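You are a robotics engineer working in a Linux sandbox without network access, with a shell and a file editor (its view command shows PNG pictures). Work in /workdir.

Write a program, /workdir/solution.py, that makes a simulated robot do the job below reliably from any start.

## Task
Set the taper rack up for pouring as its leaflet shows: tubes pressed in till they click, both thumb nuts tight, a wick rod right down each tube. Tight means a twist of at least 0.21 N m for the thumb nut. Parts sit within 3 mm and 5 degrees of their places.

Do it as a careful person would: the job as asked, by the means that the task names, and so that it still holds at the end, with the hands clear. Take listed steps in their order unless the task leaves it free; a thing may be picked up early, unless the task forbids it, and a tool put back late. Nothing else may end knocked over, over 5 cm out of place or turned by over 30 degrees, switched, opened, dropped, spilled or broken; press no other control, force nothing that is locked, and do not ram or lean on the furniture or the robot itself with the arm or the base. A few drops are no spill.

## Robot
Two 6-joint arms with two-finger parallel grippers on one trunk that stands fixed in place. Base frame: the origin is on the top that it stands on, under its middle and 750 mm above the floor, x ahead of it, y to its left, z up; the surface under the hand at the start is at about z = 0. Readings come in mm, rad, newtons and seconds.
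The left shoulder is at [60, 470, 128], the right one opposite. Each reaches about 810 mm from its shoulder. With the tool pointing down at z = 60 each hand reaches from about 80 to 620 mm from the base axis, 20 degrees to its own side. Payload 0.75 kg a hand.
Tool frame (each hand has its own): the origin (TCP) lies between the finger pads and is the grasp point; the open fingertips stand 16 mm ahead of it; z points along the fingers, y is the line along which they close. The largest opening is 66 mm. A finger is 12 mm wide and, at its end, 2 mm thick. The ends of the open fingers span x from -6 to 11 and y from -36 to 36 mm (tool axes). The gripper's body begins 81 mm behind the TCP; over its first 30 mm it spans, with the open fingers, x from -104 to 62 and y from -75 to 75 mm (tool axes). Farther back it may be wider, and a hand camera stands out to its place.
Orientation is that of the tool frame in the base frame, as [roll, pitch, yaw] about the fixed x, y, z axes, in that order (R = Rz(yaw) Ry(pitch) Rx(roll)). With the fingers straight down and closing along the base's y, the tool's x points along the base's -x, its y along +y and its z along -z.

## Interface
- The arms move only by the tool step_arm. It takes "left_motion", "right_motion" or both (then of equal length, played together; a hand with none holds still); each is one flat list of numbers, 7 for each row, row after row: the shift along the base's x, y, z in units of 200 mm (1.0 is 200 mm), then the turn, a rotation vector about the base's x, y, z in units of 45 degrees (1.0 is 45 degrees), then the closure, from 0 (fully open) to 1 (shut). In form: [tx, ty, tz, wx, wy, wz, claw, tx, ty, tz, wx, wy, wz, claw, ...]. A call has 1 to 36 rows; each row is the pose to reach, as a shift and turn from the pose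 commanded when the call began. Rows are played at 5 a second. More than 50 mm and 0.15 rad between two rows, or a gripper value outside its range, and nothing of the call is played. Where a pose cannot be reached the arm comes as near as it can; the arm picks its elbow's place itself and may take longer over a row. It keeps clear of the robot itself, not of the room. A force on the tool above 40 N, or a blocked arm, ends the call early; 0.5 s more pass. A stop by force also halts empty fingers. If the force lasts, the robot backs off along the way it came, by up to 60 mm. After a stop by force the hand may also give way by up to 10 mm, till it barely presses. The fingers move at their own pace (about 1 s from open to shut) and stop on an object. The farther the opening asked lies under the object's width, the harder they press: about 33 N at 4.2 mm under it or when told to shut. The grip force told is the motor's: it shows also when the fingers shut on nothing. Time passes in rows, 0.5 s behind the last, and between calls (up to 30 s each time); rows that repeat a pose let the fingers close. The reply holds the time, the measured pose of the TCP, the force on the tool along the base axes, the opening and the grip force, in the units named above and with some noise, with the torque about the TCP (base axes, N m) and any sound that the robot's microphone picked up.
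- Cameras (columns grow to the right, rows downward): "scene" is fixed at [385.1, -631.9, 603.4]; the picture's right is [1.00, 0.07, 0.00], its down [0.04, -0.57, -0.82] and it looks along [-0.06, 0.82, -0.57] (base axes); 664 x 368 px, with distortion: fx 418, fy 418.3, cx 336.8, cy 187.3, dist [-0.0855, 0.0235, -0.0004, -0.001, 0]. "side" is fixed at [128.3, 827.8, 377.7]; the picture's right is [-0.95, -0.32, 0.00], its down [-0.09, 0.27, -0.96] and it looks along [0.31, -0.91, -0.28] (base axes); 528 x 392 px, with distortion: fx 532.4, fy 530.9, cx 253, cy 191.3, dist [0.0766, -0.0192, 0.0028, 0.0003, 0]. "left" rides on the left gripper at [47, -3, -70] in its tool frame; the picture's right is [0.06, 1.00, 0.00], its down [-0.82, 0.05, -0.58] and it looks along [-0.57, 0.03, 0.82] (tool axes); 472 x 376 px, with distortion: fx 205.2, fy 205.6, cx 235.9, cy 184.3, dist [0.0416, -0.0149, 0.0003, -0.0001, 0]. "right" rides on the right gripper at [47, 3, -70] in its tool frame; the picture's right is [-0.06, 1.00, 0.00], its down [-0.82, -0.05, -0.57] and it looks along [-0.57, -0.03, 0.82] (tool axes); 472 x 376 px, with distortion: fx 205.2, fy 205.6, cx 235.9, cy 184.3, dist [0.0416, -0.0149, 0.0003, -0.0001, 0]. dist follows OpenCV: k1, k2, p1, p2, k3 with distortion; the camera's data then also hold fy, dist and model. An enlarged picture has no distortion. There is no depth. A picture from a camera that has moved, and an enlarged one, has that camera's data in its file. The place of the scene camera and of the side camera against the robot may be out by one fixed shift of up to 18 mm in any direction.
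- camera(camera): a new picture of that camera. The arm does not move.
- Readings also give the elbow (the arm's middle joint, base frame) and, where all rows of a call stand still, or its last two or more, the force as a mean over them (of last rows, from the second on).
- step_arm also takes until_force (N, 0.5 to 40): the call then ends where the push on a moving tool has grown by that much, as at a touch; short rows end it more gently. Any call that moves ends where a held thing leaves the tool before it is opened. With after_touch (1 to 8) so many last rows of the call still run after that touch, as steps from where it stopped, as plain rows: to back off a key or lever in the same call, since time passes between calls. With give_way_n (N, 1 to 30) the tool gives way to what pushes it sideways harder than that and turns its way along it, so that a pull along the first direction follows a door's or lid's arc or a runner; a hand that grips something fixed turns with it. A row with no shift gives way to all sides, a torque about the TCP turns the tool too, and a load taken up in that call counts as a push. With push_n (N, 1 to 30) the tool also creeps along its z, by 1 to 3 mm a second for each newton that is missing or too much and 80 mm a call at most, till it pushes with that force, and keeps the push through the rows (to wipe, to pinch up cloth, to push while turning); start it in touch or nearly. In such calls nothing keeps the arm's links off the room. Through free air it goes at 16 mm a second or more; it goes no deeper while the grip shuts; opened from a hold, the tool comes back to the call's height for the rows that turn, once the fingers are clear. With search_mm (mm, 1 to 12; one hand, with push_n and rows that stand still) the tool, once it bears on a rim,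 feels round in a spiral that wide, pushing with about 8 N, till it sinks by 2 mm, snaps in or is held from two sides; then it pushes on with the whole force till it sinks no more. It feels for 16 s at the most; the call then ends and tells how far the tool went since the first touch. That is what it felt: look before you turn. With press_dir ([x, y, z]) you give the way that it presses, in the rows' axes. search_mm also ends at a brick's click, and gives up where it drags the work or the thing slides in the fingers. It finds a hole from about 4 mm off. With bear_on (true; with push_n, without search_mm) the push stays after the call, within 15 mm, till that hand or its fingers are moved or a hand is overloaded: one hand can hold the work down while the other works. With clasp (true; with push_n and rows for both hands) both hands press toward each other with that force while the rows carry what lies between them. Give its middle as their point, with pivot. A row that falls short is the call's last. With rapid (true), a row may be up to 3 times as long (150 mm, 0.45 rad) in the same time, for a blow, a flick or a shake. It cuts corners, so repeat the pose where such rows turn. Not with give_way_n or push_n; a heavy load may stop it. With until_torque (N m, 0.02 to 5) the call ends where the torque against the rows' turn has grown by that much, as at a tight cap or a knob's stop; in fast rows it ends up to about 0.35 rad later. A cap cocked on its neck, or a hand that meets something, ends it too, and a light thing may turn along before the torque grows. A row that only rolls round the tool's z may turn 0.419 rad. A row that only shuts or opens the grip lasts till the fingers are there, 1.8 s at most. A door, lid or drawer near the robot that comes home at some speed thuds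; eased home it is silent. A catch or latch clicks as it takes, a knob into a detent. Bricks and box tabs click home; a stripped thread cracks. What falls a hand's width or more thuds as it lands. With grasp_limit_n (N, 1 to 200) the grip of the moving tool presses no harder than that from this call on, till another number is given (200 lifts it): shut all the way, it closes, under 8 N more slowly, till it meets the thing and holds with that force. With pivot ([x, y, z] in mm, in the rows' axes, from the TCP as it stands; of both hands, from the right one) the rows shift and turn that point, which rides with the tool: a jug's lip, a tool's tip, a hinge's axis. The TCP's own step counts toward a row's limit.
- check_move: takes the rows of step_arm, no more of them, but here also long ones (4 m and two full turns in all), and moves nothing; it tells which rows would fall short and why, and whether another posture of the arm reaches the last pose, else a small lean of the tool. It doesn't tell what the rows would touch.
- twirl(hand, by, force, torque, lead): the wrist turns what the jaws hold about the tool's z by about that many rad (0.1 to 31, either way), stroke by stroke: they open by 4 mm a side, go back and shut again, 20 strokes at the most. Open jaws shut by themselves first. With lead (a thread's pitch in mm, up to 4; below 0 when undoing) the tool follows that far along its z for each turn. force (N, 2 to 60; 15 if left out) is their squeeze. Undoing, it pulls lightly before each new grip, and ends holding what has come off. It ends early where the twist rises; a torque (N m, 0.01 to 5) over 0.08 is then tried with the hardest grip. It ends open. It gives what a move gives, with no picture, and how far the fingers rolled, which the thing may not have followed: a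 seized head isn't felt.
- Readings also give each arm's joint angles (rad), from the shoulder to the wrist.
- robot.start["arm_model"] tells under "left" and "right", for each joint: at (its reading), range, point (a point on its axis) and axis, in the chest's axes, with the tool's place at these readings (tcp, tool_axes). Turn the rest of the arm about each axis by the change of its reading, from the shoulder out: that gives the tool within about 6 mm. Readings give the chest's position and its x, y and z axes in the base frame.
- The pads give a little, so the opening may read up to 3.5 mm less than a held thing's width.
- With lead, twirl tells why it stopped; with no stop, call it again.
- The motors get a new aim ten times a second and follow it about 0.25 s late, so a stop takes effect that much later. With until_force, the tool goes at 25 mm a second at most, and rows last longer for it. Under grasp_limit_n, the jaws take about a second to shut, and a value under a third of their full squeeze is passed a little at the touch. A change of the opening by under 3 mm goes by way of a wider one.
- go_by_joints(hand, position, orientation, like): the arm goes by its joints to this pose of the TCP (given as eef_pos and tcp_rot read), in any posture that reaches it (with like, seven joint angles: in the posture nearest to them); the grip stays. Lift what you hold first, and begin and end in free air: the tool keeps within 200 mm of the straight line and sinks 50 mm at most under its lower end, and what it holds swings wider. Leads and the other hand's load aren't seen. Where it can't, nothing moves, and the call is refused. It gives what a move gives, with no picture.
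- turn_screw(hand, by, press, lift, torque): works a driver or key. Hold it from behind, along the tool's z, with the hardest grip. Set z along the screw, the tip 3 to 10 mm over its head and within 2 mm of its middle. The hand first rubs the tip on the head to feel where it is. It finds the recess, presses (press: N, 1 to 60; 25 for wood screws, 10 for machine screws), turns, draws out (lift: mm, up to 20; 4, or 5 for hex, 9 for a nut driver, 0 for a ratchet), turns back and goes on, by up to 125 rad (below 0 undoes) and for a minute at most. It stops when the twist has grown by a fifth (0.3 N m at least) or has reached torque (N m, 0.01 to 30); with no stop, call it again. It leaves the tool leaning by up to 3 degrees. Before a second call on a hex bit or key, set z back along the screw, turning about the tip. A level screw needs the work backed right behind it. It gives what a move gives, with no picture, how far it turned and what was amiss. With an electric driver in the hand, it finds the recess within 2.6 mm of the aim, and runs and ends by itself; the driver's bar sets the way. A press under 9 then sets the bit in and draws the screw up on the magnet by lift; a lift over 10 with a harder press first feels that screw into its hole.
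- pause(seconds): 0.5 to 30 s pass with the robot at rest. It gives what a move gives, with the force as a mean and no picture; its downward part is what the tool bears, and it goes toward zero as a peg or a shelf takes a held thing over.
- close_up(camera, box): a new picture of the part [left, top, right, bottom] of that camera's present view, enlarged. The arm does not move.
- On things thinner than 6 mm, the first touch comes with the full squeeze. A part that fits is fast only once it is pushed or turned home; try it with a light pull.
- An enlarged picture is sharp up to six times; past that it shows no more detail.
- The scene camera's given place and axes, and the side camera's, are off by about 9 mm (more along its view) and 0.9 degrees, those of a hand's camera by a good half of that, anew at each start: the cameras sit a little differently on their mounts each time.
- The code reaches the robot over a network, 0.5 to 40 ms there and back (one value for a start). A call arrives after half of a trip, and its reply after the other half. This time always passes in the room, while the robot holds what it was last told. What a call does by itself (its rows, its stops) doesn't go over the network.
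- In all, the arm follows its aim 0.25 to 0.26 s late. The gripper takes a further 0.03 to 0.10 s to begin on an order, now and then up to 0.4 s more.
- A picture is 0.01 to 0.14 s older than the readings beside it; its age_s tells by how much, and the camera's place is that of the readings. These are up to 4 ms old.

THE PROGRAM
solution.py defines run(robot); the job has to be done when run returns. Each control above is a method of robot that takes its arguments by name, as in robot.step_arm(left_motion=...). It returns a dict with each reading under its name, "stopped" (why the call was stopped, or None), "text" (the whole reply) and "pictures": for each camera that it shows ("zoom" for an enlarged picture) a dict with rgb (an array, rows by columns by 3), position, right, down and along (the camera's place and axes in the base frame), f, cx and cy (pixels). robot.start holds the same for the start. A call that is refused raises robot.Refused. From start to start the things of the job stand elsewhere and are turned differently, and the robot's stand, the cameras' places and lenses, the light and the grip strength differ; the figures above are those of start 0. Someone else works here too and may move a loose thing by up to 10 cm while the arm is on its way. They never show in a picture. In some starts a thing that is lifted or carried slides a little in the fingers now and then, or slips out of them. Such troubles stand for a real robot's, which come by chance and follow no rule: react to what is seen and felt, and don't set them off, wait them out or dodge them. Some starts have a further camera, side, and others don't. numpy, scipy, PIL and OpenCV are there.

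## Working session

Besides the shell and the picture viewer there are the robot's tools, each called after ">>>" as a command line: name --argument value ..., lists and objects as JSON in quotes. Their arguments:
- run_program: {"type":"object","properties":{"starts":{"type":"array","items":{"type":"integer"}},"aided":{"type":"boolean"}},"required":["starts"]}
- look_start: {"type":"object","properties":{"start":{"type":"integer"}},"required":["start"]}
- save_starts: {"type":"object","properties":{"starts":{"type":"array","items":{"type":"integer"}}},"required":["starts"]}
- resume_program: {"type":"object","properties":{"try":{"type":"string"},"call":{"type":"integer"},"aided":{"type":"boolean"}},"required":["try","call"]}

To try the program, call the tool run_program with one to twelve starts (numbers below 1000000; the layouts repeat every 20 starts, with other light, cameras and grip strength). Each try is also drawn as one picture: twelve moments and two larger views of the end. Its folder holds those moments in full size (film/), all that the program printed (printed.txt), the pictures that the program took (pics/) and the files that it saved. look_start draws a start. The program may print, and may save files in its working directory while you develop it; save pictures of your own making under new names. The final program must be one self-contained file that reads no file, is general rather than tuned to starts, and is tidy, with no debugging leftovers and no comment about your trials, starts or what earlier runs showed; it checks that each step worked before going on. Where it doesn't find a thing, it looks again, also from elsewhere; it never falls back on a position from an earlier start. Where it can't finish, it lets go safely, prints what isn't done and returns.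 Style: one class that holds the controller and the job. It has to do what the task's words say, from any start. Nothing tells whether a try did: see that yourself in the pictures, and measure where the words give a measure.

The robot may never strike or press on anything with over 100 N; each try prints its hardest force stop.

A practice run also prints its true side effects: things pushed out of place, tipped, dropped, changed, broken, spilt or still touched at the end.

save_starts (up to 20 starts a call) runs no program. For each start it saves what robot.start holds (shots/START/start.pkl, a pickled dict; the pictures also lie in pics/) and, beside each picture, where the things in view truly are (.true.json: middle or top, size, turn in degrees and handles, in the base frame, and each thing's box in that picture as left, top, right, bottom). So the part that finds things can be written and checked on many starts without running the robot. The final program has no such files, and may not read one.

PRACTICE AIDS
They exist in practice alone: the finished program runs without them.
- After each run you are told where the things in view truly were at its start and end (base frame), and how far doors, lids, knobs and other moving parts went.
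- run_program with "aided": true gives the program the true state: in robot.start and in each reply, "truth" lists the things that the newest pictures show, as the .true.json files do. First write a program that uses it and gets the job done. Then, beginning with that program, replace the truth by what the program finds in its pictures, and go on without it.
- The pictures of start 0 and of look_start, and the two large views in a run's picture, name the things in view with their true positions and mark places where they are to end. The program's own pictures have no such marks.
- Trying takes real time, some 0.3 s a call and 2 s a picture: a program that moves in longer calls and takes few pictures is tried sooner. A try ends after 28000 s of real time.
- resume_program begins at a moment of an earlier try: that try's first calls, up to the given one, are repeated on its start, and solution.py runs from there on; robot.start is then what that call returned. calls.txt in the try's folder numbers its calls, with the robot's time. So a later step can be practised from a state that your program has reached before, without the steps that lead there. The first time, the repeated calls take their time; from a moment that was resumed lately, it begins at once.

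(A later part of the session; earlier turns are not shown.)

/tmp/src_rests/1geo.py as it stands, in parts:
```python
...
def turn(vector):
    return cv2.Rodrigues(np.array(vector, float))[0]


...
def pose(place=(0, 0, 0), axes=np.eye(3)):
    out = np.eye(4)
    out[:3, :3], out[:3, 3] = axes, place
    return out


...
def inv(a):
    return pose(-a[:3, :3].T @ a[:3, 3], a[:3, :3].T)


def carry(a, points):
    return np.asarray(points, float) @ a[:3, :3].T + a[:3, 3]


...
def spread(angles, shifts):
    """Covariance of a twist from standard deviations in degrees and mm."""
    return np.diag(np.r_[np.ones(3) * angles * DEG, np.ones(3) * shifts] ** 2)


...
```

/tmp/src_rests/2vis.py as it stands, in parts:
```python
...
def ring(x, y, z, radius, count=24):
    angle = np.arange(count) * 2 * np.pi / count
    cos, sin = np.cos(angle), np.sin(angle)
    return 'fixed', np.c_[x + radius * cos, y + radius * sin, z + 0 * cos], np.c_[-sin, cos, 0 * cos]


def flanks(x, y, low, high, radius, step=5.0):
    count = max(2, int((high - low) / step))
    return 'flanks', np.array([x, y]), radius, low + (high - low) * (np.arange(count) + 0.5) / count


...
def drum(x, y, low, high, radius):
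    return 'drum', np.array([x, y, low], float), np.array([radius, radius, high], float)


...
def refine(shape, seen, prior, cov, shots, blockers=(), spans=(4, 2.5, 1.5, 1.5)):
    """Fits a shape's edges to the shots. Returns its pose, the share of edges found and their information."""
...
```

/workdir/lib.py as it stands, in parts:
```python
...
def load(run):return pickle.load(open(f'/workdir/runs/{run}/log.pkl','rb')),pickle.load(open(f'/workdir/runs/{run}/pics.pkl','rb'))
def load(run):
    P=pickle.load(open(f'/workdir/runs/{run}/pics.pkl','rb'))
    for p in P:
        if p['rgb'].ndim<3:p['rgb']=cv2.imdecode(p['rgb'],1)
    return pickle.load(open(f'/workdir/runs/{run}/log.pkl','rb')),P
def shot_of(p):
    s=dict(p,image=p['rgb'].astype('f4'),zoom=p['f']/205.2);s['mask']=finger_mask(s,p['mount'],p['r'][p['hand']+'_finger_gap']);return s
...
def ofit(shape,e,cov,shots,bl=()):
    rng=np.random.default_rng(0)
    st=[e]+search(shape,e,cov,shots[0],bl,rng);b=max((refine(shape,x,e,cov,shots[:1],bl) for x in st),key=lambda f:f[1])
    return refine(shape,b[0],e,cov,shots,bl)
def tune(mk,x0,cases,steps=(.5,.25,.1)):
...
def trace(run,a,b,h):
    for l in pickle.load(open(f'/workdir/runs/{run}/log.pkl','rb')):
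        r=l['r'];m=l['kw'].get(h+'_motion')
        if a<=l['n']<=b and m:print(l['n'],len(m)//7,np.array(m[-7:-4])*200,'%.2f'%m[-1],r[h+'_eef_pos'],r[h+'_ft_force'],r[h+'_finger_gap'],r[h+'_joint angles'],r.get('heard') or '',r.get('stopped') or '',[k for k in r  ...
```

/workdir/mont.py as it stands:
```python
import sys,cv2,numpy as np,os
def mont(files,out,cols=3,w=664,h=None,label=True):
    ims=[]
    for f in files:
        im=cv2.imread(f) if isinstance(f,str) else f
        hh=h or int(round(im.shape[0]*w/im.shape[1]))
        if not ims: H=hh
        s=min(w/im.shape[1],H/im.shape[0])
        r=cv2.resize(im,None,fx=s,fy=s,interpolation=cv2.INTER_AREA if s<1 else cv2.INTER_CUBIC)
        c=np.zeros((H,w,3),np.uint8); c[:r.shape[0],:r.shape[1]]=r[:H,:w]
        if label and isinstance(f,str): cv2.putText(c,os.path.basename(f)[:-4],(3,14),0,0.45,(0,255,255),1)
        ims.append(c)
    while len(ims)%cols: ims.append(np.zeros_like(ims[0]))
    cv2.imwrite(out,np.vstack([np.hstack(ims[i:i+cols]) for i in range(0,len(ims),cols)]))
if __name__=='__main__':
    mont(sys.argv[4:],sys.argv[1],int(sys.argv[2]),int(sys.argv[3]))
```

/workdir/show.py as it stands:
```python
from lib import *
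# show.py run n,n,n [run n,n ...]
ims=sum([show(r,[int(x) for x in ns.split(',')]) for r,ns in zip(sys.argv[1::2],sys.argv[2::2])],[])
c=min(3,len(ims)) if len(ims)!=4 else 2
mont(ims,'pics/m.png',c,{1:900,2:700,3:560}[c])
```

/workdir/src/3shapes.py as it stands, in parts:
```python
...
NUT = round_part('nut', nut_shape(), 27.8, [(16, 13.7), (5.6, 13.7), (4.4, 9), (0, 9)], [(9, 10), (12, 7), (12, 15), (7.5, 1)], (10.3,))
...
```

>>> run_program --starts '[5,8]' --aided true

```text
start 5: the program ran to its end; ended at 332 s after 174 calls; force stops 0; side effects: none; picture: runs/023_start5/film.png
truly, at the start (base frame, mm): rack base middle [316.0, 111.0, 59.0], turned -94.0 degrees; wick rod middle [332.0, -141.0, 71.0], turned 89.0 degrees; wick rod middle [334.0, -86.0, 71.0], turned 89.0 degrees; wick rod middle [279.0, -83.0, 71.0], turned 89.0 degrees; wick rod middle [276.0, -139.0, 71.0], turned 89.0 degrees; pouring trough middle [207.0, 136.0, 10.0], turned -99.0 degrees; mould tube middle [356.0, 323.0, 59.0], turned 64.0 degrees; mould tube middle [381.0, 373.0, 59.0], turned 64.0 degrees; mould tube middle [330.0, 398.0, 59.0], turned 64.0 degrees; mould tube middle [306.0, 347.0, 59.0], turned 64.0 degrees; thumb nut middle [111.0, 297.0, 8.0], turned -121.0 degrees; thumb nut middle [206.0, -141.0, 8.0], turned 165.0 degrees; lantern post middle [420.0, -390.0, 69.0], turned -90.0 degrees; lantern post middle [360.0, -390.0, 69.0], turned -90.0 degrees; lantern post middle [420.0, -330.0, 69.0], turned -90.0 degrees; lantern post middle [360.0, -330.0, 69.0], turned -90.0 degrees
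truly, at the end (base frame, mm): rack base middle [316.0, 111.0, 59.0], turned -94.0 degrees; wick rod middle [332.0, -141.0, 71.0], turned 89.0 degrees; wick rod middle [334.0, -86.0, 71.0], turned 89.0 degrees; wick rod middle [279.0, -83.0, 71.0], turned 89.0 degrees; wick rod middle [276.0, -139.0, 71.0], turned 89.0 degrees; pouring trough middle [207.0, 136.0, 10.0], turned -99.0 degrees; mould tube middle [356.0, 323.0, 59.0], turned 64.0 degrees; mould tube middle [381.0, 373.0, 59.0], turned 64.0 degrees; mould tube middle [330.0, 398.0, 59.0], turned 64.0 degrees; mould tube middle [306.0, 347.0, 59.0], turned 64.0 degrees; thumb nut middle [381.0, 66.0, 8.0], turned -87.0 degrees; thumb nut middle [205.0, -28.0, 8.0], turned 101.0 degrees; lantern post middle [360.0, -390.0, 69.0], turned -90.0 degrees; lantern post middle [360.0, -330.0, 69.0], turned -90.0 degrees; lantern post middle [420.0, -390.0, 69.0], turned -90.0 degrees; lantern post middle [420.0, -330.0, 69.0], turned -90.0 degrees
ok | wall 394 clock 332 | latched | 0

start 8: the program ran to its end; ended at 536 s after 260 calls; force stops 0; side effects: tr nut1 was dropped, not set down; tr nut0 was dropped, not set down; picture: runs/023_start8/film.png
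truly, at the start (base frame, mm): rack base middle [384.0, 81.0, 59.0], turned -93.0 degrees; wick rod middle [463.0, -213.0, 71.0], turned 99.0 degrees; wick rod middle [455.0, -158.0, 71.0], turned 99.0 degrees; wick rod middle [401.0, -164.0, 71.0], turned 99.0 degrees; wick rod middle [407.0, -220.0, 71.0], turned 99.0 degrees; pouring trough middle [224.0, 75.0, 10.0], turned -130.0 degrees; mould tube middle [430.0, 294.0, 59.0], turned 73.0 degrees; mould tube middle [447.0, 347.0, 59.0], turned 73.0 degrees; mould tube middle [394.0, 364.0, 59.0], turned 73.0 degrees; mould tube middle [377.0, 311.0, 59.0], turned 73.0 degrees; thumb nut middle [214.0, 266.0, 8.0], turned 80.0 degrees; thumb nut middle [301.0, -182.0, 8.0], turned 162.0 degrees; tube block middle [412.0, 329.0, 11.0], turned -107.0 degrees; rod block middle [432.0, -189.0, 20.0], turned -81.0 degrees; taper rack leaflet middle [642.0, 25.0, 133.0], turned -91.0 degrees; lantern post middle [410.0, -380.0, 69.0], turned -90.0 degrees
truly, at the end (base frame, mm): rack base middle [384.0, 81.0, 59.0], turned -93.0 degrees; wick rod middle [463.0, -213.0, 71.0], turned 99.0 degrees; wick rod middle [455.0, -158.0, 71.0], turned 99.0 degrees; wick rod middle [401.0, -164.0, 71.0], turned 99.0 degrees; wick rod middle [407.0, -220.0, 71.0], turned 99.0 degrees; pouring trough middle [223.0, 75.0, 10.0], turned -130.0 degrees; mould tube middle [430.0, 294.0, 59.0], turned 73.0 degrees; mould tube middle [447.0, 347.0, 59.0], turned 73.0 degrees; mould tube middle [394.0, 364.0, 59.0], turned 73.0 degrees; mould tube middle [377.0, 311.0, 59.0], turned 73.0 degrees; thumb nut middle [224.0, -170.0, 8.0], turned -27.0 degrees; thumb nut middle [184.0, -23.0, 12.0], turned -122.0 degrees; lantern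 post middle [410.0, -380.0, 69.0], turned -90.0 degrees; lantern post middle [410.0, -440.0, 69.0], turned -90.0 degrees; lantern roof middle [295.0, -420.0, 32.0], turned -85.0 degrees; lantern post middle [470.0, -380.0, 69.0], turned -90.0 degrees
ok | wall 648 clock 536 | latched | 0 | FAILED the nut has left the fingers | Trying again: the nut has left the fingers. | Trying again: the nut is no longer where it was seen.
```

```bash
cd /workdir; awk '/#######/{f=1} f' runs/023_start8/out.txt | grep -v "TRUE [^t]\|TRUE tu\|TRUE ta" | cut -c1-210; grep "TRUE thumb" runs/023_start5/out.txt | awk '$8>10'
```

```text
#33 t48 ####### trial left 0
#33 t48 ===== <lambda>
#37 t54 locate left nut True 0.82 [218.15 264.54  -0.49] moved [ 0.   -0.   -0.6  -0.24  0.45  1.68]
#40 t57   spot 0.79 [-0.   -0.16 -0.   -0.   -0.26  0.52]
#41 t59   settle 1 [ 0.8  -0.18 -1.69] stretch 289 tilt 0
#43 t63   grasp miss [-0.17  0.09  0.08 -0.35 -0.76 -0.29] held [ 0.21  0.11 19.68]
      TRUE thumb nut [214.0, 266.0, 53.0] 80.0 0 [45.0, 61.0]
#44 t65   lift 45 [ 0.08  0.06  0.   -0.72 -0.27 45.52] gap 26.7 grip 27.7 F [ 0.1  0.3 -1.9]
      TRUE thumb nut [217.0, 260.0, 142.0] 77.0 26 [126.0, 158.0]
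      TRUE thumb nut [262.0, 201.0, 8.0] -8.0 180 [0.0, 16.0]
#46 t68    step_arm STOP None HEARD thud
#54 t79   scan nut [214.75 264.45   0.  ] (350, 150) 10.6s 0.51 [264. 195.   3.] [-0. -0. -1.]; 0.45 [264. 195.   5.] [ 0.   -0.01  1.  ];
#58 t90   scan nut [264.26 194.58   3.12] (230, 25) 12.3s 0.37 [268. 198.   8.] [ 0.02  0.01 -1.  ]; 0.33 [268. 199.   6.] [-0.02  0.03  1.  ];
#58 t90   spot 0.90 [-0.14 -0.1   0.   -0.52  0.82 -2.35]
#58 t90   spot 0.70 [ 2.56 -1.9  -0.    0.8   1.53  0.83]
#58 t90   spot 0.81 [-0.32 -0.54  0.    0.27 -0.02  0.1 ]
#58 t90   spot 0.58 [ 0.01  0.43 -0.   -0.71 -0.34 -0.52]
#58 t90   confirm (array([267.  , 199.18,   8.56]), array([ 0.04,  0.01, -1.  ]))
#58 t90   plan_grip left 59 29.6 ('lean 140 tilt 40', array([-4.43,  6.52,  0.91])) 0.1s
#58 t90   plan_grip right 59 44.5 ('lean 145 tilt 36', array([ 5.05, -4.85,  0.31])) 0.1s
#62 t102   spot 0.79 [-0.56  0.55  0.   -0.62  0.66 -0.81]
#65 t109   settle 3 [-0.16  0.23  0.43] stretch 247 tilt 40
      TRUE thumb nut [263.0, 201.0, 8.0] -8.0 180 [0.0, 16.0]
#67 t113   grasp miss [ 0.31  0.15  0.4  -0.06  1.03 -0.07] held [ 7.32 -0.01  3.74]
      TRUE thumb nut [263.0, 202.0, 53.0] -9.0 180 [45.0, 61.0]
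#68 t115   lift 45 [-0.17 -0.18 -0.33 -0.15  1.16 45.72] gap 26.3 grip 27.6 F [ 0.8 -0.5 -3.1]
#68 t115   set_down left [172.51 223.74  24.22] [-0.36 -0.5  -0.79]
      TRUE thumb nut [265.0, 200.0, 157.0] -9.0 180 [149.0, 165.0]
      TRUE thumb nut [212.0, 207.0, 158.0] -117.0 130 [138.0, 178.0]
      TRUE thumb nut [166.0, 221.0, 157.0] 143.0 103 [139.0, 174.0]
      TRUE thumb nut [165.0, 221.0, 35.0] 143.0 103 [17.0, 53.0]
      TRUE thumb nut [166.0, 220.0, 30.0] 143.0 102 [12.0, 48.0]
#73 t136   settle 1 [ 0.2  -0.94  0.49] stretch 246 tilt 38
      TRUE thumb nut [166.0, 219.0, 15.0] 143.0 102 [-3.0, 33.0]
#74 t140    step_arm STOP stopped in row 13 (left hand): until_force HEARD None
#74 t140   sink (28, 5) [  0.07  -0.65 -15.21] F [ 1.1 -0.9  1.3] latched 0
      TRUE thumb nut [163.0, 225.0, 14.0] 146.0 90 [-5.0, 33.0]
#76 t143   lift 45 [-0.23 -0.44 -0.15  1.05 -0.82 47.61] gap 41.6 grip 0.0 F [ 0.5  0.1 -2.7]
#76 t143   down at [174.8  224.91  17.02] [-0.57 -0.8  -0.2 ]
#81 t150   scan nut [170.   220.18   0.  ] (350, 150) 12.2s 0.37 [166. 219.   7.] [-0.57 -0.19  0.8 ]; 0.36 [165. 219.  13.] [0.32 0.85 0.42]; 0.34 [164. 219.   9.] [ 0.48 -0.12 -0.87];
#85 t161   scan nut [166.31 218.89   6.75] (230, 25) 12.4s 0.48 [167. 221.  13.] [-0.58 -0.82 -0.01]; 0.34 [165. 216.  12.] [0.58 0.81 0.03];
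#85 t161   spot 0.88 [ 0.36 -0.22  0.   -1.46 -0.02 -0.58]
#85 t161   spot 0.84 [ 0.54 -0.81 -0.   -0.91 -1.43  0.25]
#85 t161   spot 0.70 [ 0.11  1.1  -0.   -1.22  0.43  0.45]
#85 t161   spot 0.69 [-0.47 -1.55 -0.    0.86  2.13  0.99]
#85 t161   confirm (array([166.75, 221.64,  14.41]), array([-0.58, -0.81, -0.01]))
#85 t161   plan_grip left 59 10.2 ('lean -45 tilt 45', array([-7.07, -0.  , 17.37])) 0.1s
#85 t161   plan_grip right 59 10.3 ('lean -45 tilt 45', array([-7.07, -0.  , 17.37])) 0.1s
#89 t171   spot 0.67 [-0.46  0.07 -0.    0.47 -3.53  1.3 ]
#90 t174   settle 1 [0.47 0.21 1.29] stretch 378 tilt 45
      TRUE thumb nut [162.0, 225.0, 14.0] 146.0 90 [-5.0, 33.0]
#92 t178   grasp miss [ 0.2  -0.25  0.56 -2.26  1.34 -1.77] held [-7.38 -0.03 15.66]
      TRUE thumb nut [162.0, 224.0, 56.0] 146.0 90 [37.0, 76.0]
#93 t180   lift 45 [ 0.14  0.28  0.04 -0.27 -0.4  42.47] gap 27.0 grip 27.6 F [ 0.4  0.  -2.8]
#93 t180   set_down left [226.8  246.63  17.94] [ 0.41  0.46 -0.79]
      TRUE thumb nut [161.0, 220.0, 171.0] 146.0 90 [152.0, 191.0]
      TRUE thumb nut [199.0, 235.0, 169.0] 78.0 57 [150.0, 189.0]
      TRUE thumb nut [228.0, 252.0, 168.0] -7.0 6 [158.0, 178.0]
      TRUE thumb nut [227.0, 255.0, 29.0] -8.0 6 [19.0, 39.0]
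      TRUE thumb nut [229.0, 251.0, 23.0] -8.0 7 [13.0, 33.0]
      TRUE thumb nut [228.0, 252.0, 24.0] -9.0 6 [14.0, 34.0]
#99 t202   settle 2 [ 0.14 -0.1   0.43] stretch 332 tilt 38
      TRUE thumb nut [229.0, 254.0, 9.0] -9.0 5 [-1.0, 18.0]
#100 t205    step_arm STOP stopped in row 13 (left hand): until_force HEARD None
#100 t205   sink (28, 5) [  0.37   1.34 -15.32] F [0.1 0.2 1.1] latched 0
      TRUE thumb nut [229.0, 253.0, 8.0] -8.0 0 [0.0, 16.0]
#102 t208   lift 45 [ 0.08 -0.24  0.67  0.07 -0.57 46.57] gap 41.7 grip 0.0 F [ 0.   0.7 -2.8]
#102 t208   down at [229.89 250.75   1.17] [0.08 0.09 0.99]
#107 t217   scan nut [230.   250.18   0.  ] (350, 150) 12.3s 0.57 [233. 249.   3.] [-0.   -0.01  1.  ]; 0.46 [233. 248.   6.] [ 0.   -0.01 -1.  ];
#111 t228   scan nut [233.02 248.54   2.64] (230, 25) 12.5s 0.42 [234. 250.   6.] [-0.01  0.01  1.  ];
#111 t228   spot 0.86 [ 0.59  0.61  0.    0.05 -0.38  2.16]
#111 t228   spot 0.83 [-0.2   0.18  0.    1.15  0.06  1.83]
#111 t228   confirm (array([233.29, 250.52,   7.58]), array([-0.02,  0.02,  1.  ]))
#111 t228 ####### trial left 1
#111 t228 ===== <lambda>
#114 t233 locate left nut True 0.82 [232.42 251.6   -0.  ] moved [ 0.   -0.   -0.01 -0.97  1.16  0.5 ]
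#117 t237   spot 0.76 [-0.14 -0.13  0.   -0.12 -0.42  0.01]
#119 t241   settle 2 [-0.51  0.36  0.12] stretch 306 tilt 0
#121 t245   grasp miss [ 0.17  0.21 -0.04 -0.17 -0.28 -1.08] held [-0.22  0.02 19.41]
      TRUE thumb nut [229.0, 253.0, 53.0] -8.0 0 [45.0, 61.0]
#122 t247   lift 45 [ 0.13  0.09 -0.11  0.11  0.   45.26] gap 26.1 grip 27.9 F [ 0.6 -0.7 -3.9]
#122 t247   set_down left [229.94 250.23  19.42] [-0.    0.01 -1.  ]
      TRUE thumb nut [231.0, 251.0, 166.0] -8.0 0 [158.0, 174.0]
      TRUE thumb nut [227.0, 252.0, 169.0] -8.0 0 [161.0, 177.0]
      TRUE thumb nut [225.0, 254.0, 27.0] -8.0 0 [19.0, 35.0]
      TRUE thumb nut [226.0, 252.0, 22.0] -8.0 1 [14.0, 30.0]
#126 t259   settle 1 [-0.44 -0.16 -0.76] stretch 299 tilt 0
      TRUE thumb nut [227.0, 251.0, 8.0] -8.0 0 [0.0, 16.0]
#127 t262    step_arm STOP stopped in row 13 (left hand): until_force HEARD None
#127 t262   sink (28, 5) [  0.09  -0.59 -14.13] F [-0.5 -0.4  1.1] latched 0
#129 t265   lift 45 [-0.17  0.01  0.    0.61 -0.8  47.58] gap 41.2 grip 0.0 F [ 0.5  0.2 -2.6]
#129 t265   down at [229.66 249.44   0.12] [ 0. -0.  1.]
#129 t265 ####### trial right 0
#129 t265 ===== <lambda>
#134 t271 locate right nut True 0.82 [ 308.22 -185.27    0.02] moved [ 0.05 -0.05  0.    0.43  0.65  1.36]
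#138 t276   spot 0.75 [-0.02 -0.09 -0.   -1.1   2.24  1.02]
#139 t279   settle 1 [ 0.3   0.18 -1.08] stretch 400 tilt 0
      TRUE thumb nut [299.0, -182.0, 8.0] 160.0 0 [0.0, 16.0]
#141 t282   grasp miss [-0.41  0.05 -0.03 -2.96  1.58 -0.54] held [-1.14 -0.03 18.94]
      TRUE thumb nut [299.0, -180.0, 54.0] 161.0 0 [46.0, 62.0]
#142 t284   lift 45 [ 0.15  0.01  0.13 -0.66  1.07 45.44] gap 26.2 grip 28.4 F [ 0.5  0.4 -3.1]
      TRUE thumb nut [305.0, -174.0, 149.0] 132.0 26 [135.0, 163.0]
      TRUE thumb nut [340.0, -141.0, 8.0] 150.0 180 [0.0, 16.0]
#144 t288    step_arm STOP None HEARD thud
#152 t299   scan nut [ 303.4  -183.45    0.  ] (350, 150) 9.5s 0.47 [ 348. -149.    9.] [-0.01  0.01 -1.  ]; 0.46 [ 348. -149.    8.] [-0.01  0.01  1.  ];
#156 t310   scan nut [ 347.78 -149.08    8.83] (230, 25) 12.0s 0.35 [ 345. -144.    8.] [-0.01 -0.   -1.  ]; 0.31 [ 346. -144.   10.] [ 0.01 -0.    1.  ];
#156 t310   spot 0.49 [ 0.54  2.39 -0.    0.14  0.22  1.01]
#156 t310   spot 0.89 [-0.85 -1.48  0.   -0.24  0.3  -0.95]
#156 t310   spot 0.72 [-0.51 -0.87  0.    0.9   0.12 -1.45]
#156 t310   spot 0.60 [-0.69 -1.07 -0.    1.26 -3.84 -1.93]
#156 t310   confirm (array([ 345.42, -144.63,    7.48]), array([ 0., -0., -1.]))
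#156 t310   plan_grip left 59 29.7 ('lean 140 tilt 40', array([-2.05, -7.71,  0.79])) 0.2s
#156 t310   plan_grip right 59 29.3 ('lean 140 tilt 40', array([-2.05, -7.71,  0.79])) 0.2s
#160 t321   spot 0.77 [ 0.12  1.04 -0.    4.94 -3.13 -4.37]
#163 t328   settle 3 [0.17 0.21 0.62] stretch 473 tilt 40
      TRUE thumb nut [341.0, -140.0, 8.0] 151.0 180 [0.0, 16.0]
#165 t331   grasp miss [-0.16 -0.12  0.54  2.22  5.29  3.52] held [7.42 0.01 4.13]
      TRUE thumb nut [346.0, -138.0, 8.0] 152.0 180 [0.0, 16.0]
#166 t334    step_arm STOP stopped in row 8 (right hand): the held thing left the tool HEARD None
FAILED the nut has left the fingers
#168 t337 ####### trial right 1
#168 t337 ===== <lambda>
#172 t347   scan nut [ 338.15 -141.      0.  ] (350, 150) 13.2s 0.48 [ 352. -146.    8.] [-0.01  0.02  1.  ]; 0.47 [ 353. -145.    9.] [ 0.01 -0.   -1.  ];
#176 t358   scan nut [ 351.99 -145.57    7.99] (230, 25) 13.6s 0.33 [ 351. -142.    7.] [-0.01 -0.02 -1.  ]; 0.32 [ 351. -142.    9.] [0.   0.02 1.  ];
#176 t358   spot 0.49 [-2.09  3.    0.   -0.19 -0.11  0.36]
#176 t358   spot 0.89 [ 0.25 -0.74  0.   -0.24  0.29 -0.79]
#176 t358   spot 0.80 [-0.49 -0.68  0.    0.61 -0.87 -1.46]
#176 t358   spot 0.57 [ 0.34 -0.44  0.    0.95  0.05 -1.22]
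#176 t358   confirm (array([ 351.74, -141.19,    7.77]), array([-0.  ,  0.01,  1.  ]))
#179 t366 locate right nut True 0.74 [ 352.11 -141.92    4.74] moved [-0.04  0.05  4.81  0.19 -0.94 -0.31]
#183 t372   spot 0.58 [ 0.24  0.19  0.    1.28  4.85 -1.02]
#184 t375   settle 1 [-0.57 -0.22 -1.58] stretch 415 tilt 30
      TRUE thumb nut [346.0, -135.0, 8.0] 153.0 180 [0.0, 16.0]
#186 t378   grasp miss [ 0.55 -0.32  0.23  1.56  7.74  1.51] held [11.67 -0.16 19.81]
      TRUE thumb nut [346.0, -136.0, 52.0] 153.0 180 [44.0, 60.0]
#187 t381   lift 45 [-0.26  0.12 -0.74 -0.62 -1.78 43.28] gap 26.1 grip 28.0 F [ 1.  -0.5 -3.9]
#187 t381   set_down right [ 259.95 -109.74   23.06] [ 0.38  0.33 -0.86]
      TRUE thumb nut [348.0, -130.0, 169.0] 153.0 180 [161.0, 177.0]
      TRUE thumb nut [255.0, -110.0, 169.0] -154.0 179 [161.0, 177.0]
      TRUE thumb nut [253.0, -113.0, 27.0] -153.0 179 [18.0, 35.0]
      TRUE thumb nut [255.0, -111.0, 21.0] -154.0 180 [13.0, 29.0]
      TRUE thumb nut [252.0, -111.0, 22.0] -154.0 179 [13.0, 30.0]
      TRUE thumb nut [254.0, -110.0, 8.0] -153.0 180 [0.0, 16.0]
#193 t399   settle 3 [ 0.07  0.36 -0.63] stretch 329 tilt 30
#194 t400    step_arm STOP stopped in row 4 (right hand): the held thing left the tool HEARD None
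Trying again: the nut has left the fingers.
      TRUE thumb nut [254.0, -107.0, 154.0] -153.0 180 [146.0, 162.0]
#196 t408 ===== <lambda>
      TRUE thumb nut [166.0, -150.0, 234.0] -169.0 165 [221.0, 246.0]
      TRUE thumb nut [263.0, -212.0, 230.0] -99.0 165 [218.0, 241.0]
#200 t414   scan nut [ 261.45 -116.25    0.  ] (350, 150) 14.1s 0.31 [280. -71.  14.] [0.97 0.02 0.25]; 0.30 [283. -89.  16.] [-0.99 -0.1  -0.02]; 0.29 [280. -88.  12.] [ 1.   -0.02  0.  ];
      TRUE thumb nut [230.0, -87.0, 147.0] -168.0 165 [135.0, 160.0]
      TRUE thumb nut [275.0, -115.0, 152.0] -98.0 166 [140.0, 163.0]
#204 t426   scan nut [280.16 -70.51  13.62] (230, 25) 18.2s 0.16 [286. -41.  16.] [ 0.91 -0.42  0.01]; 0.16 [290. -41.  17.] [-0.92  0.34  0.18];
#204 t426   spot 0.47 [-0.09  1.37  0.   -0.41 -0.06 -0.49]
#204 t426   spot 0.54 [ 1.08 -2.27 -0.    0.14  0.12  0.15]
#204 t426   spot 0.51 [-1.03  0.2   0.    0.11 -0.17 -0.11]
#204 t426   spot 0.48 [ 0.01 -0.07 -0.    1.1   1.24 -0.28]
#204 t426   confirm None
      TRUE thumb nut [276.0, -401.0, 263.0] -176.0 150 [248.0, 279.0]
      TRUE thumb nut [276.0, -401.0, 264.0] -176.0 150 [248.0, 280.0]
#208 t438 locate left nut True 0.83 [229.69 249.28   0.  ] moved [-0.02 -0.03 -0.    0.28 -0.37  0.39]
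      TRUE thumb nut [276.0, -401.0, 265.0] -176.0 150 [249.0, 280.0]
#211 t441   spot 0.78 [-0.08 -0.11 -0.    0.1   0.   -0.  ]
      TRUE thumb nut [275.0, -402.0, 266.0] -176.0 150 [250.0, 281.0]
#212 t445   settle 1 [ 0.01  0.85 -0.57] stretch 306 tilt 0
      TRUE thumb nut [276.0, -401.0, 266.0] -176.0 151 [250.0, 281.0]
      TRUE thumb nut [227.0, 252.0, 8.0] -7.0 0 [0.0, 16.0]
      TRUE thumb nut [276.0, -402.0, 266.0] -176.0 151 [250.0, 281.0]
#214 t449   grasp miss [ 0.31 -0.06 -0.44  0.63  0.28 -0.95] held [ 0.02 -0.07 19.55]
      TRUE thumb nut [227.0, 251.0, 54.0] -7.0 0 [46.0, 62.0]
#215 t452   lift 45 [ 0.18  0.12  0.12 -0.09 -0.41 46.43] gap 26.3 grip 27.9 F [-0.4  0.3 -3.8]
#215 t452   set_down left [260.09 -19.94  19.58] [-0.    0.01 -1.  ]
      TRUE thumb nut [229.0, 250.0, 166.0] -7.0 0 [158.0, 174.0]
      TRUE thumb nut [257.0, -20.0, 155.0] -22.0 0 [147.0, 163.0]
      TRUE thumb nut [258.0, -21.0, 144.0] -22.0 0 [136.0, 152.0]
#218 t459    step_arm STOP stopped in row 2 (left hand): until_force HEARD None
      TRUE thumb nut [257.0, -15.0, 38.0] -22.0 2 [29.0, 47.0]
      TRUE thumb nut [258.0, -18.0, 22.0] -22.0 0 [14.0, 30.0]
      TRUE thumb nut [275.0, -401.0, 266.0] -176.0 151 [251.0, 282.0]
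#220 t465   settle 2 [ 0.5   0.1  -0.72] stretch 541 tilt 0
      TRUE thumb nut [257.0, -18.0, 8.0] -22.0 0 [0.0, 16.0]
#221 t468    step_arm STOP stopped in row 13 (left hand): until_force HEARD None
#221 t468   sink (28, 5) [ -0.9   -0.11 -14.44] F [-0.3  0.3  0.4] latched 0
      TRUE thumb nut [257.0, -17.0, 8.0] -22.0 0 [0.0, 16.0]
#223 t472   lift 45 [-0.73 -0.52  0.11  1.28 -5.34 52.14] gap 41.3 grip 0.1 F [ 0.6  0.  -2.2]
#223 t472   down at [259.53 -19.86  -0.13] [ 0.01 -0.    1.  ]
      TRUE thumb nut [187.0, -24.0, 13.0] -124.0 46 [-4.0, 30.0]
#226 t485    step_arm STOP None HEARD thud
      TRUE thumb nut [189.0, -26.0, 14.0] -125.0 58 [-4.0, 31.0]
#228 t485 locate right nut True 0.79 [263.04 -20.18   0.95] moved [ 0.04 -0.12  0.82  4.11 -0.75  1.13]
      TRUE thumb nut [225.0, -83.0, 8.0] -22.0 0 [0.0, 16.0]
      TRUE thumb nut [184.0, -23.0, 12.0] -122.0 37 [-5.0, 28.0]
#231 t488   spot 0.00 [0. 0. 0. 0. 0. 0.]
Trying again: the nut is no longer where it was seen.
#233 t491 ===== <lambda>
#236 t492 locate right nut False 0.00 [263.04 -20.18   0.95] moved [0. 0. 0. 0. 0. 0.]
#240 t497 locate right nut True 0.75 [233.13 -85.99  -0.  ] moved [ 0.03 -0.01  0.    3.18  4.14 -0.02]
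#243 t499 locate right nut True 0.79 [232.6  -86.05   1.25] moved [-0.01 -0.01  1.24 -0.42  0.2   0.72]
#246 t502   spot 0.78 [-0.08 -0.13 -0.   -1.29  2.31  0.93]
#247 t505   settle 1 [ 0.64 -0.04 -0.63] stretch 441 tilt 0
      TRUE thumb nut [226.0, -84.0, 8.0] -22.0 0 [0.0, 16.0]
#249 t508   grasp miss [-0.19  0.16 -0.36 -2.02  1.56 -0.55] held [-1.02 -0.08 19.02]
      TRUE thumb nut [226.0, -83.0, 53.0] -21.0 0 [45.0, 62.0]
#250 t510   lift 45 [-0.34 -0.18  0.08  0.33  0.19 45.22] gap 27.3 grip 27.6 F [ 0.3  0.4 -3.3]
#250 t510   set_down right [ 229.49 -170.62   19.05] [-0. -0. -1.]
      TRUE thumb nut [226.0, -78.0, 166.0] -21.0 0 [158.0, 174.0]
      TRUE thumb nut [222.0, -168.0, 172.0] -26.0 1 [164.0, 180.0]
      TRUE thumb nut [225.0, -171.0, 27.0] -27.0 0 [19.0, 35.0]
      TRUE thumb nut [223.0, -170.0, 21.0] -26.0 0 [13.0, 29.0]
      TRUE thumb nut [224.0, -170.0, 24.0] -27.0 0 [16.0, 32.0]
#255 t525   settle 2 [ 0.11 -0.11  1.82] stretch 361 tilt 0
      TRUE thumb nut [224.0, -170.0, 8.0] -27.0 0 [0.0, 16.0]
#256 t528    step_arm STOP stopped in row 13 (right hand): until_force HEARD None
#256 t528   sink (28, 5) [ -0.1   -0.22 -15.92] F [1.  0.3 0.7] latched 0
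#258 t531   lift 45 [ 0.67 -0.18 -0.04  1.35  2.06 48.49] gap 42.0 grip 0.2 F [-0.1 -0.2 -2.2]
#258 t531   down at [ 230.03 -170.16    0.93] [-0.  0.  1.]
      TRUE thumb nut [111.0, 290.0, 139.0] -123.0 25 [123.0, 154.0]
      TRUE thumb nut [209.0, -18.0, 144.0] 145.0 25 [130.0, 159.0]
```

```bash
cd /workdir; export OMP_NUM_THREADS=1 OPENBLAS_NUM_THREADS=1; python3 -c "
from lib import *
trace('023_start8',160,168,'right');trace('023_start8',183,197,'right')" | cut -c1-220; python3 show.py 023_start8 154,156,174,176,198,200
```

```text
161 8 [ 4.03  5.91 -8.02] 0.34 [340.8, -142.7, 51.1] [-0.2, 0.4, 1.5] 44.1 [1.14, 0.543, 0.0, 1.552, -0.642, 1.41, -0.972]   ['truth']
162 8 [-1.96  1.67  0.88] 0.34 [337.9, -140.2, 51.9] [0.2, 0.4, 1.7] 44.1 [1.145, 0.546, 0.0, 1.541, -0.634, 1.421, -0.981]   ['truth']
163 8 [ 0.75 -0.67  0.06] 0.34 [339.0, -140.8, 52.6] [-0.3, 0.5, 1.2] 44.1 [1.143, 0.545, 0.0, 1.543, -0.637, 1.417, -0.981]   ['truth']
164 7 [  0.    -0.61 -34.37] 0.34 [338.6, -141.6, 18.5] [0.3, 0.5, 1.5] 44.1 [1.145, 0.6, 0.0, 1.574, -0.651, 1.344, -0.932]   ['truth']
165 2 [0. 0. 0.] 1.00 [338.6, -141.4, 17.4] [0.1, 0.9, 4.2] 26.2 [1.147, 0.604, 0.0, 1.576, -0.658, 1.344, -0.927]   ['truth']
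166 8 [ 0.67  4.37 58.26] 1.00 [337.7, -140.6, 62.0] [-0.3, -0.2, 0.6] 0.1 [1.147, 0.527, 0.0, 1.541, -0.639, 1.433, -0.997]  stopped in row 8 (right hand): the held thing left the tool; the commanded pose is now the mea
167 2 [0. 0. 0.] 0.82 [337.7, -140.6, 62.0] [-1.2, -0.1, -0.4] 12.1 [1.147, 0.527, 0.0, 1.541, -0.639, 1.433, -0.997]   ['truth']
168 6 [  0.28   0.8  112.18] 0.82 [338.0, -139.0, 163.9] [1.4, 0.2, -2.2] 12.1 [1.147, 0.422, 0.0, 1.353, -0.63, 1.684, -1.185]   ['truth']
184 8 [  1.47  10.21 -11.34] 0.36 [350.3, -144.9, 49.7] [0.2, -0.4, 0.7] 42.1 [1.058, 0.332, 0.0, 1.831, -0.613, 0.948, 1.637]   ['truth']
185 7 [  1.06  -0.36 -32.2 ] 0.36 [351.9, -143.5, 20.1] [-1.0, 0.1, 5.0] 42.0 [1.059, 0.393, 0.0, 1.857, -0.665, 0.874, 1.719]   ['truth']
186 2 [0. 0. 0.] 1.00 [352.0, -142.3, 20.0] [-0.4, 0.8, 4.0] 26.2 [1.061, 0.393, 0.0, 1.857, -0.67, 0.869, 1.724]   ['truth']
187 8 [ 1.46  4.55 59.64] 1.00 [350.8, -143.4, 63.0] [1.0, -0.5, -3.9] 26.1 [1.061, 0.311, 0.0, 1.813, -0.604, 0.977, 1.632]   ['truth']
188 6 [  0.16   0.65 117.33] 1.00 [351.4, -137.2, 179.9] [0.4, -0.1, -1.9] 26.1 [1.059, 0.187, 0.0, 1.573, -0.497, 1.286, 1.407]   ['truth']
189 12 [-95.63  21.66  -4.35] 1.00 [259.4, -117.1, 182.3] [2.3, 3.2, -0.3] 26.2 [1.148, -0.108, 0.0, 1.929, -0.243, 0.883, 0.569]   ['truth']
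190 10 [   3.02   -2.58 -152.  ] 1.00 [260.1, -119.1, 40.6] [-0.1, 0.3, 1.7] 26.1 [1.166, 0.122, 0.0, 2.192, -0.571, 0.438, 0.944]   ['truth']
191 8 [-0.24  3.2  -5.07] 1.00 [262.5, -117.5, 34.8] [0.5, 0.3, 1.3] 26.1 [1.159, 0.14, 0.0, 2.197, -0.6, 0.408, 0.981]   ['truth']
192 8 [-1.12  0.71  0.73] 1.00 [260.0, -116.6, 35.7] [-0.3, -0.9, 0.2] 26.1 [1.173, 0.14, 0.0, 2.19, -0.604, 0.428, 0.988]   ['truth']
193 8 [ 1.13 -0.14 -0.14] 1.00 [261.5, -116.4, 34.9] [0.1, -1.3, 0.9] 26.1 [1.166, 0.143, 0.0, 2.189, -0.592, 0.421, 0.976]   ['truth']
194 19 [  0.   0. -28.] 1.00 [261.4, -116.1, 32.0] [0.6, 1.0, -1.2] 0.2 [1.166, 0.152, 0.0, 2.189, -0.604, 0.415, 0.991]  stopped in row 4 (right hand): the held thing left the tool; the commanded pose is now the measure
195 2 [0. 0. 0.] 0.82 [261.4, -116.2, 32.8] [0.0, 0.9, -0.8] 5.2 [1.166, 0.15, 0.0, 2.187, -0.597, 0.421, 0.979]   ['truth']
196 7 [ -1.73   2.25 154.98] 0.82 [258.5, -114.1, 178.0] [-0.1, 0.0, -2.7] 5.2 [1.164, -0.101, 0.0, 1.939, -0.279, 0.86, 0.611]   ['truth']
197 6 [-87.38 -43.88  76.45] 0.00 [174.5, -155.5, 258.9] [0.2, 0.8, -1.6] 5.0 [1.337, -0.175, 0.0, 1.681, -0.194, 1.501, 0.899]   ['truth']
```

View /workdir/pics/m.png

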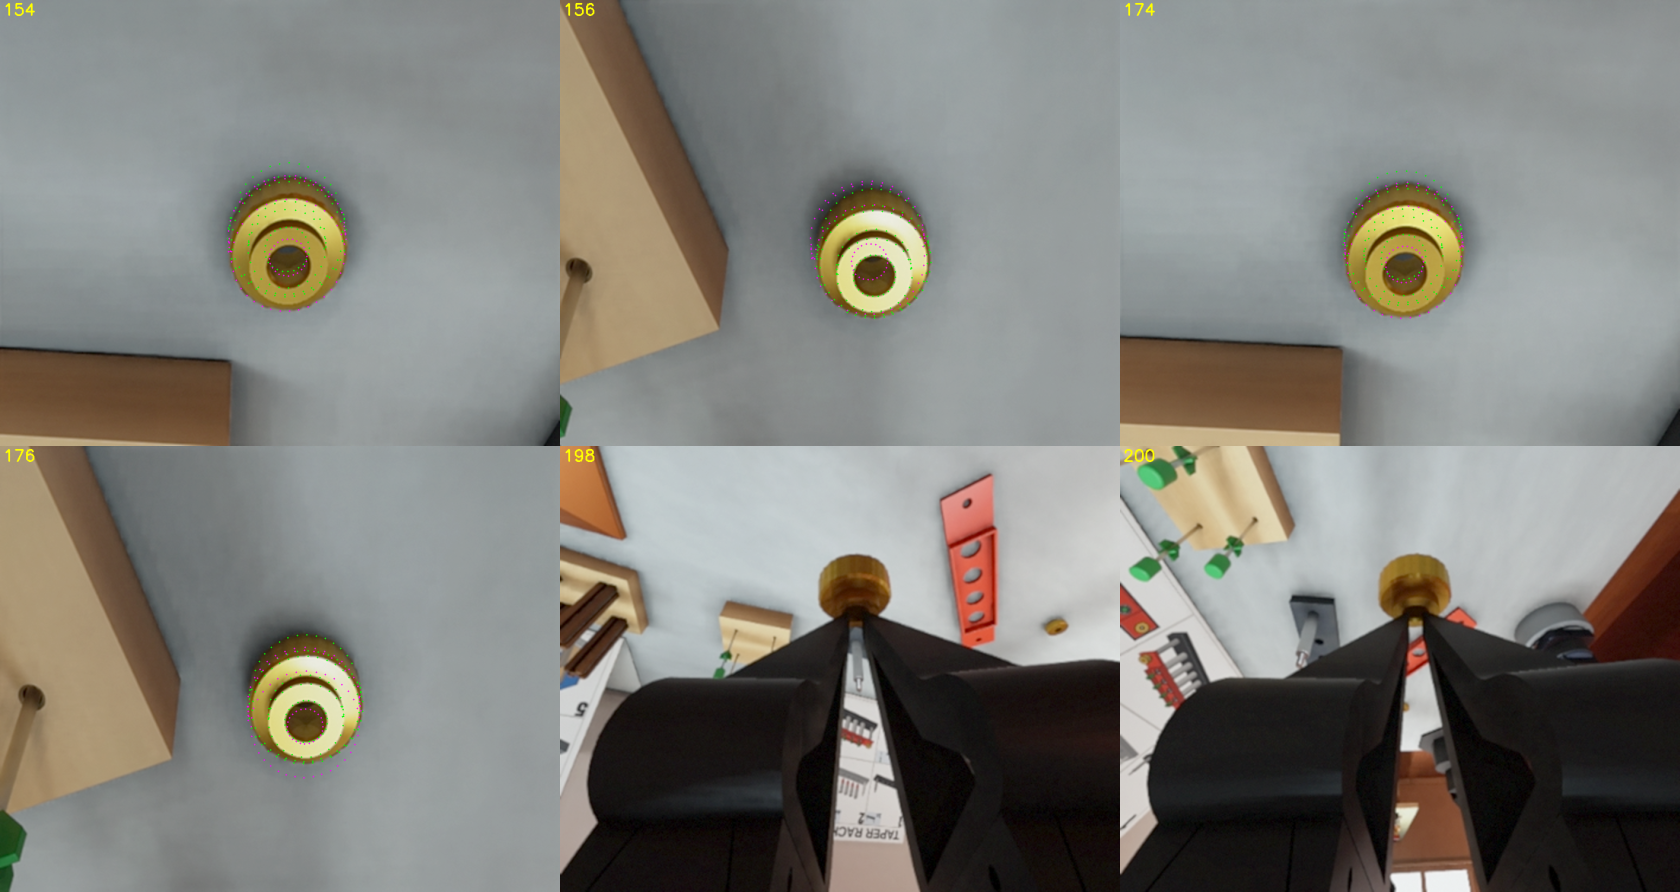

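```bash
cd /workdir; export OMP_NUM_THREADS=1 OPENBLAS_NUM_THREADS=1; cat > v2.py <<'E'
from lib import *
def mk(rc,rh,hc,ro,zo,rk,zk):
    e=[ring(0,0,16,13.05,36),ring(0,0,16,4.3),ring(0,0,zk,rk,36),flanks(0,0,zk+.4,15,13.7,2),ring(0,0,zo,ro,36),ring(0,0,hc,rc),ring(0,0,0,rc),ring(0,0,0,rh),flanks(0,0,0,hc,rc,2)]
    return e,[drum(0,0,zk,15.3,13.6),drum(0,0,zo,zk,ro),drum(0,0,0,zo,rc)]
cases=[];ns_=[]
for run,ns in (('021_start5',(235,238,241,244)),('021_start8',(278,280,283,286)),('023_start8',(56,58,62,154,156,160,174,176,183)),('022_start5',(155,)),('022_start8',(78,))):
    L,P=load(run);F=pickle.load(open(f'runs/{run}/fits.pkl','rb'))
    for p in P:
        if p['n'] in ns:
            f=[f for f in F if p['n'] in f['ns']][0];c=carry(p['camera']@f['seen'],NUT.middle)
            s=shot_of(p);e=inv(p['camera'])@pose((*c[:2],16),turn([np.pi,0,0]));cov=spread((1,1,.01),3)
            f=max((ofit(mk(9,5.1,4.4,13,5,13.9,5.6),e@pose((a,b,0)),cov,[s]) for a in(-2,2) for b in(-2,2)),key=lambda f:f[1]);print(run,p['n'],'%.2f'%f[1],'dist %.0f z %.1f'%(np.linalg.norm(f[0][:3,3]),(p['camera']@f[0])[2,3]))
            w=p['camera']@f[0];eye=p['camera'][:3,3];w[:3,3]=eye+(w[:3,3]-eye)*(eye[2]-16)/(eye[2]-w[2,3]);e=inv(p['camera'])@w
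            cases.append((e,e,spread((1,1,.01),(3,3,.05)),[s],()))
for x0 in((9,5.1,4.4,13,5,13.9,5.6),(9.3,5.3,4,13.3,5,14,6.2)):
    x=tune(mk,x0,cases,(.4,.2,.1))
    print(['%.2f/%.1f'%(f[1],(c[3][0]['camera']@f[0])[2,3]) for c in cases for f in [refine(mk(*x),refine(mk(*x),*c)[0],c[1],spread((1,1,.01),3),c[3])]])
E
python3 v2.py
```

```text
021_start5 235 0.86 dist 234 z 17.9
021_start5 238 0.90 dist 234 z 17.2
021_start5 241 0.92 dist 236 z 17.4
021_start5 244 0.81 dist 124 z 17.4
021_start8 278 0.90 dist 239 z 16.9
021_start8 280 0.88 dist 241 z 15.7
021_start8 283 0.93 dist 236 z 17.0
021_start8 286 0.85 dist 128 z 17.6
023_start8 56 0.89 dist 234 z 18.5
023_start8 58 0.92 dist 237 z 17.6
023_start8 62 0.88 dist 129 z 17.3
023_start8 154 0.87 dist 236 z 18.2
023_start8 156 0.89 dist 242 z 16.2
023_start8 160 0.83 dist 125 z 19.9
023_start8 174 0.88 dist 236 z 18.0
023_start8 176 0.88 dist 243 z 16.1
023_start8 183 0.48 dist 113 z 17.2
022_start5 155 0.84 dist 128 z 18.9
022_start8 78 0.83 dist 132 z 15.9
start 0.7948849507357195
[ 9.1  5.2  4.3 13.1  4.9 13.9  6.2] 0.8424152923393965
['0.89/16.7', '0.93/16.4', '0.92/15.9', '0.84/16.4', '0.92/15.9', '0.92/14.6', '0.93/15.7', '0.87/16.7', '0.90/17.5', '0.91/16.6', '0.89/16.3', '0.91/17.1', '0.92/15.2', '0.87/18.9', '0.91/17.0', '0.91/15.3', '0.46/15.3', '0.87/17.9', '0.87/14.8']
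start 0.7728734919481954
[ 9.1  5.2  4.3 13.1  5.  13.9  6.1] 0.8424300241981996
['0.88/16.7', '0.93/16.3', '0.92/15.9', '0.84/16.4', '0.91/15.9', '0.91/14.5', '0.94/15.7', '0.88/16.7', '0.90/17.5', '0.93/16.4', '0.89/16.3', '0.91/17.1', '0.91/15.2', '0.87/18.9', '0.92/17.0', '0.91/15.1', '0.47/15.6', '0.87/17.9', '0.86/14.8']
```

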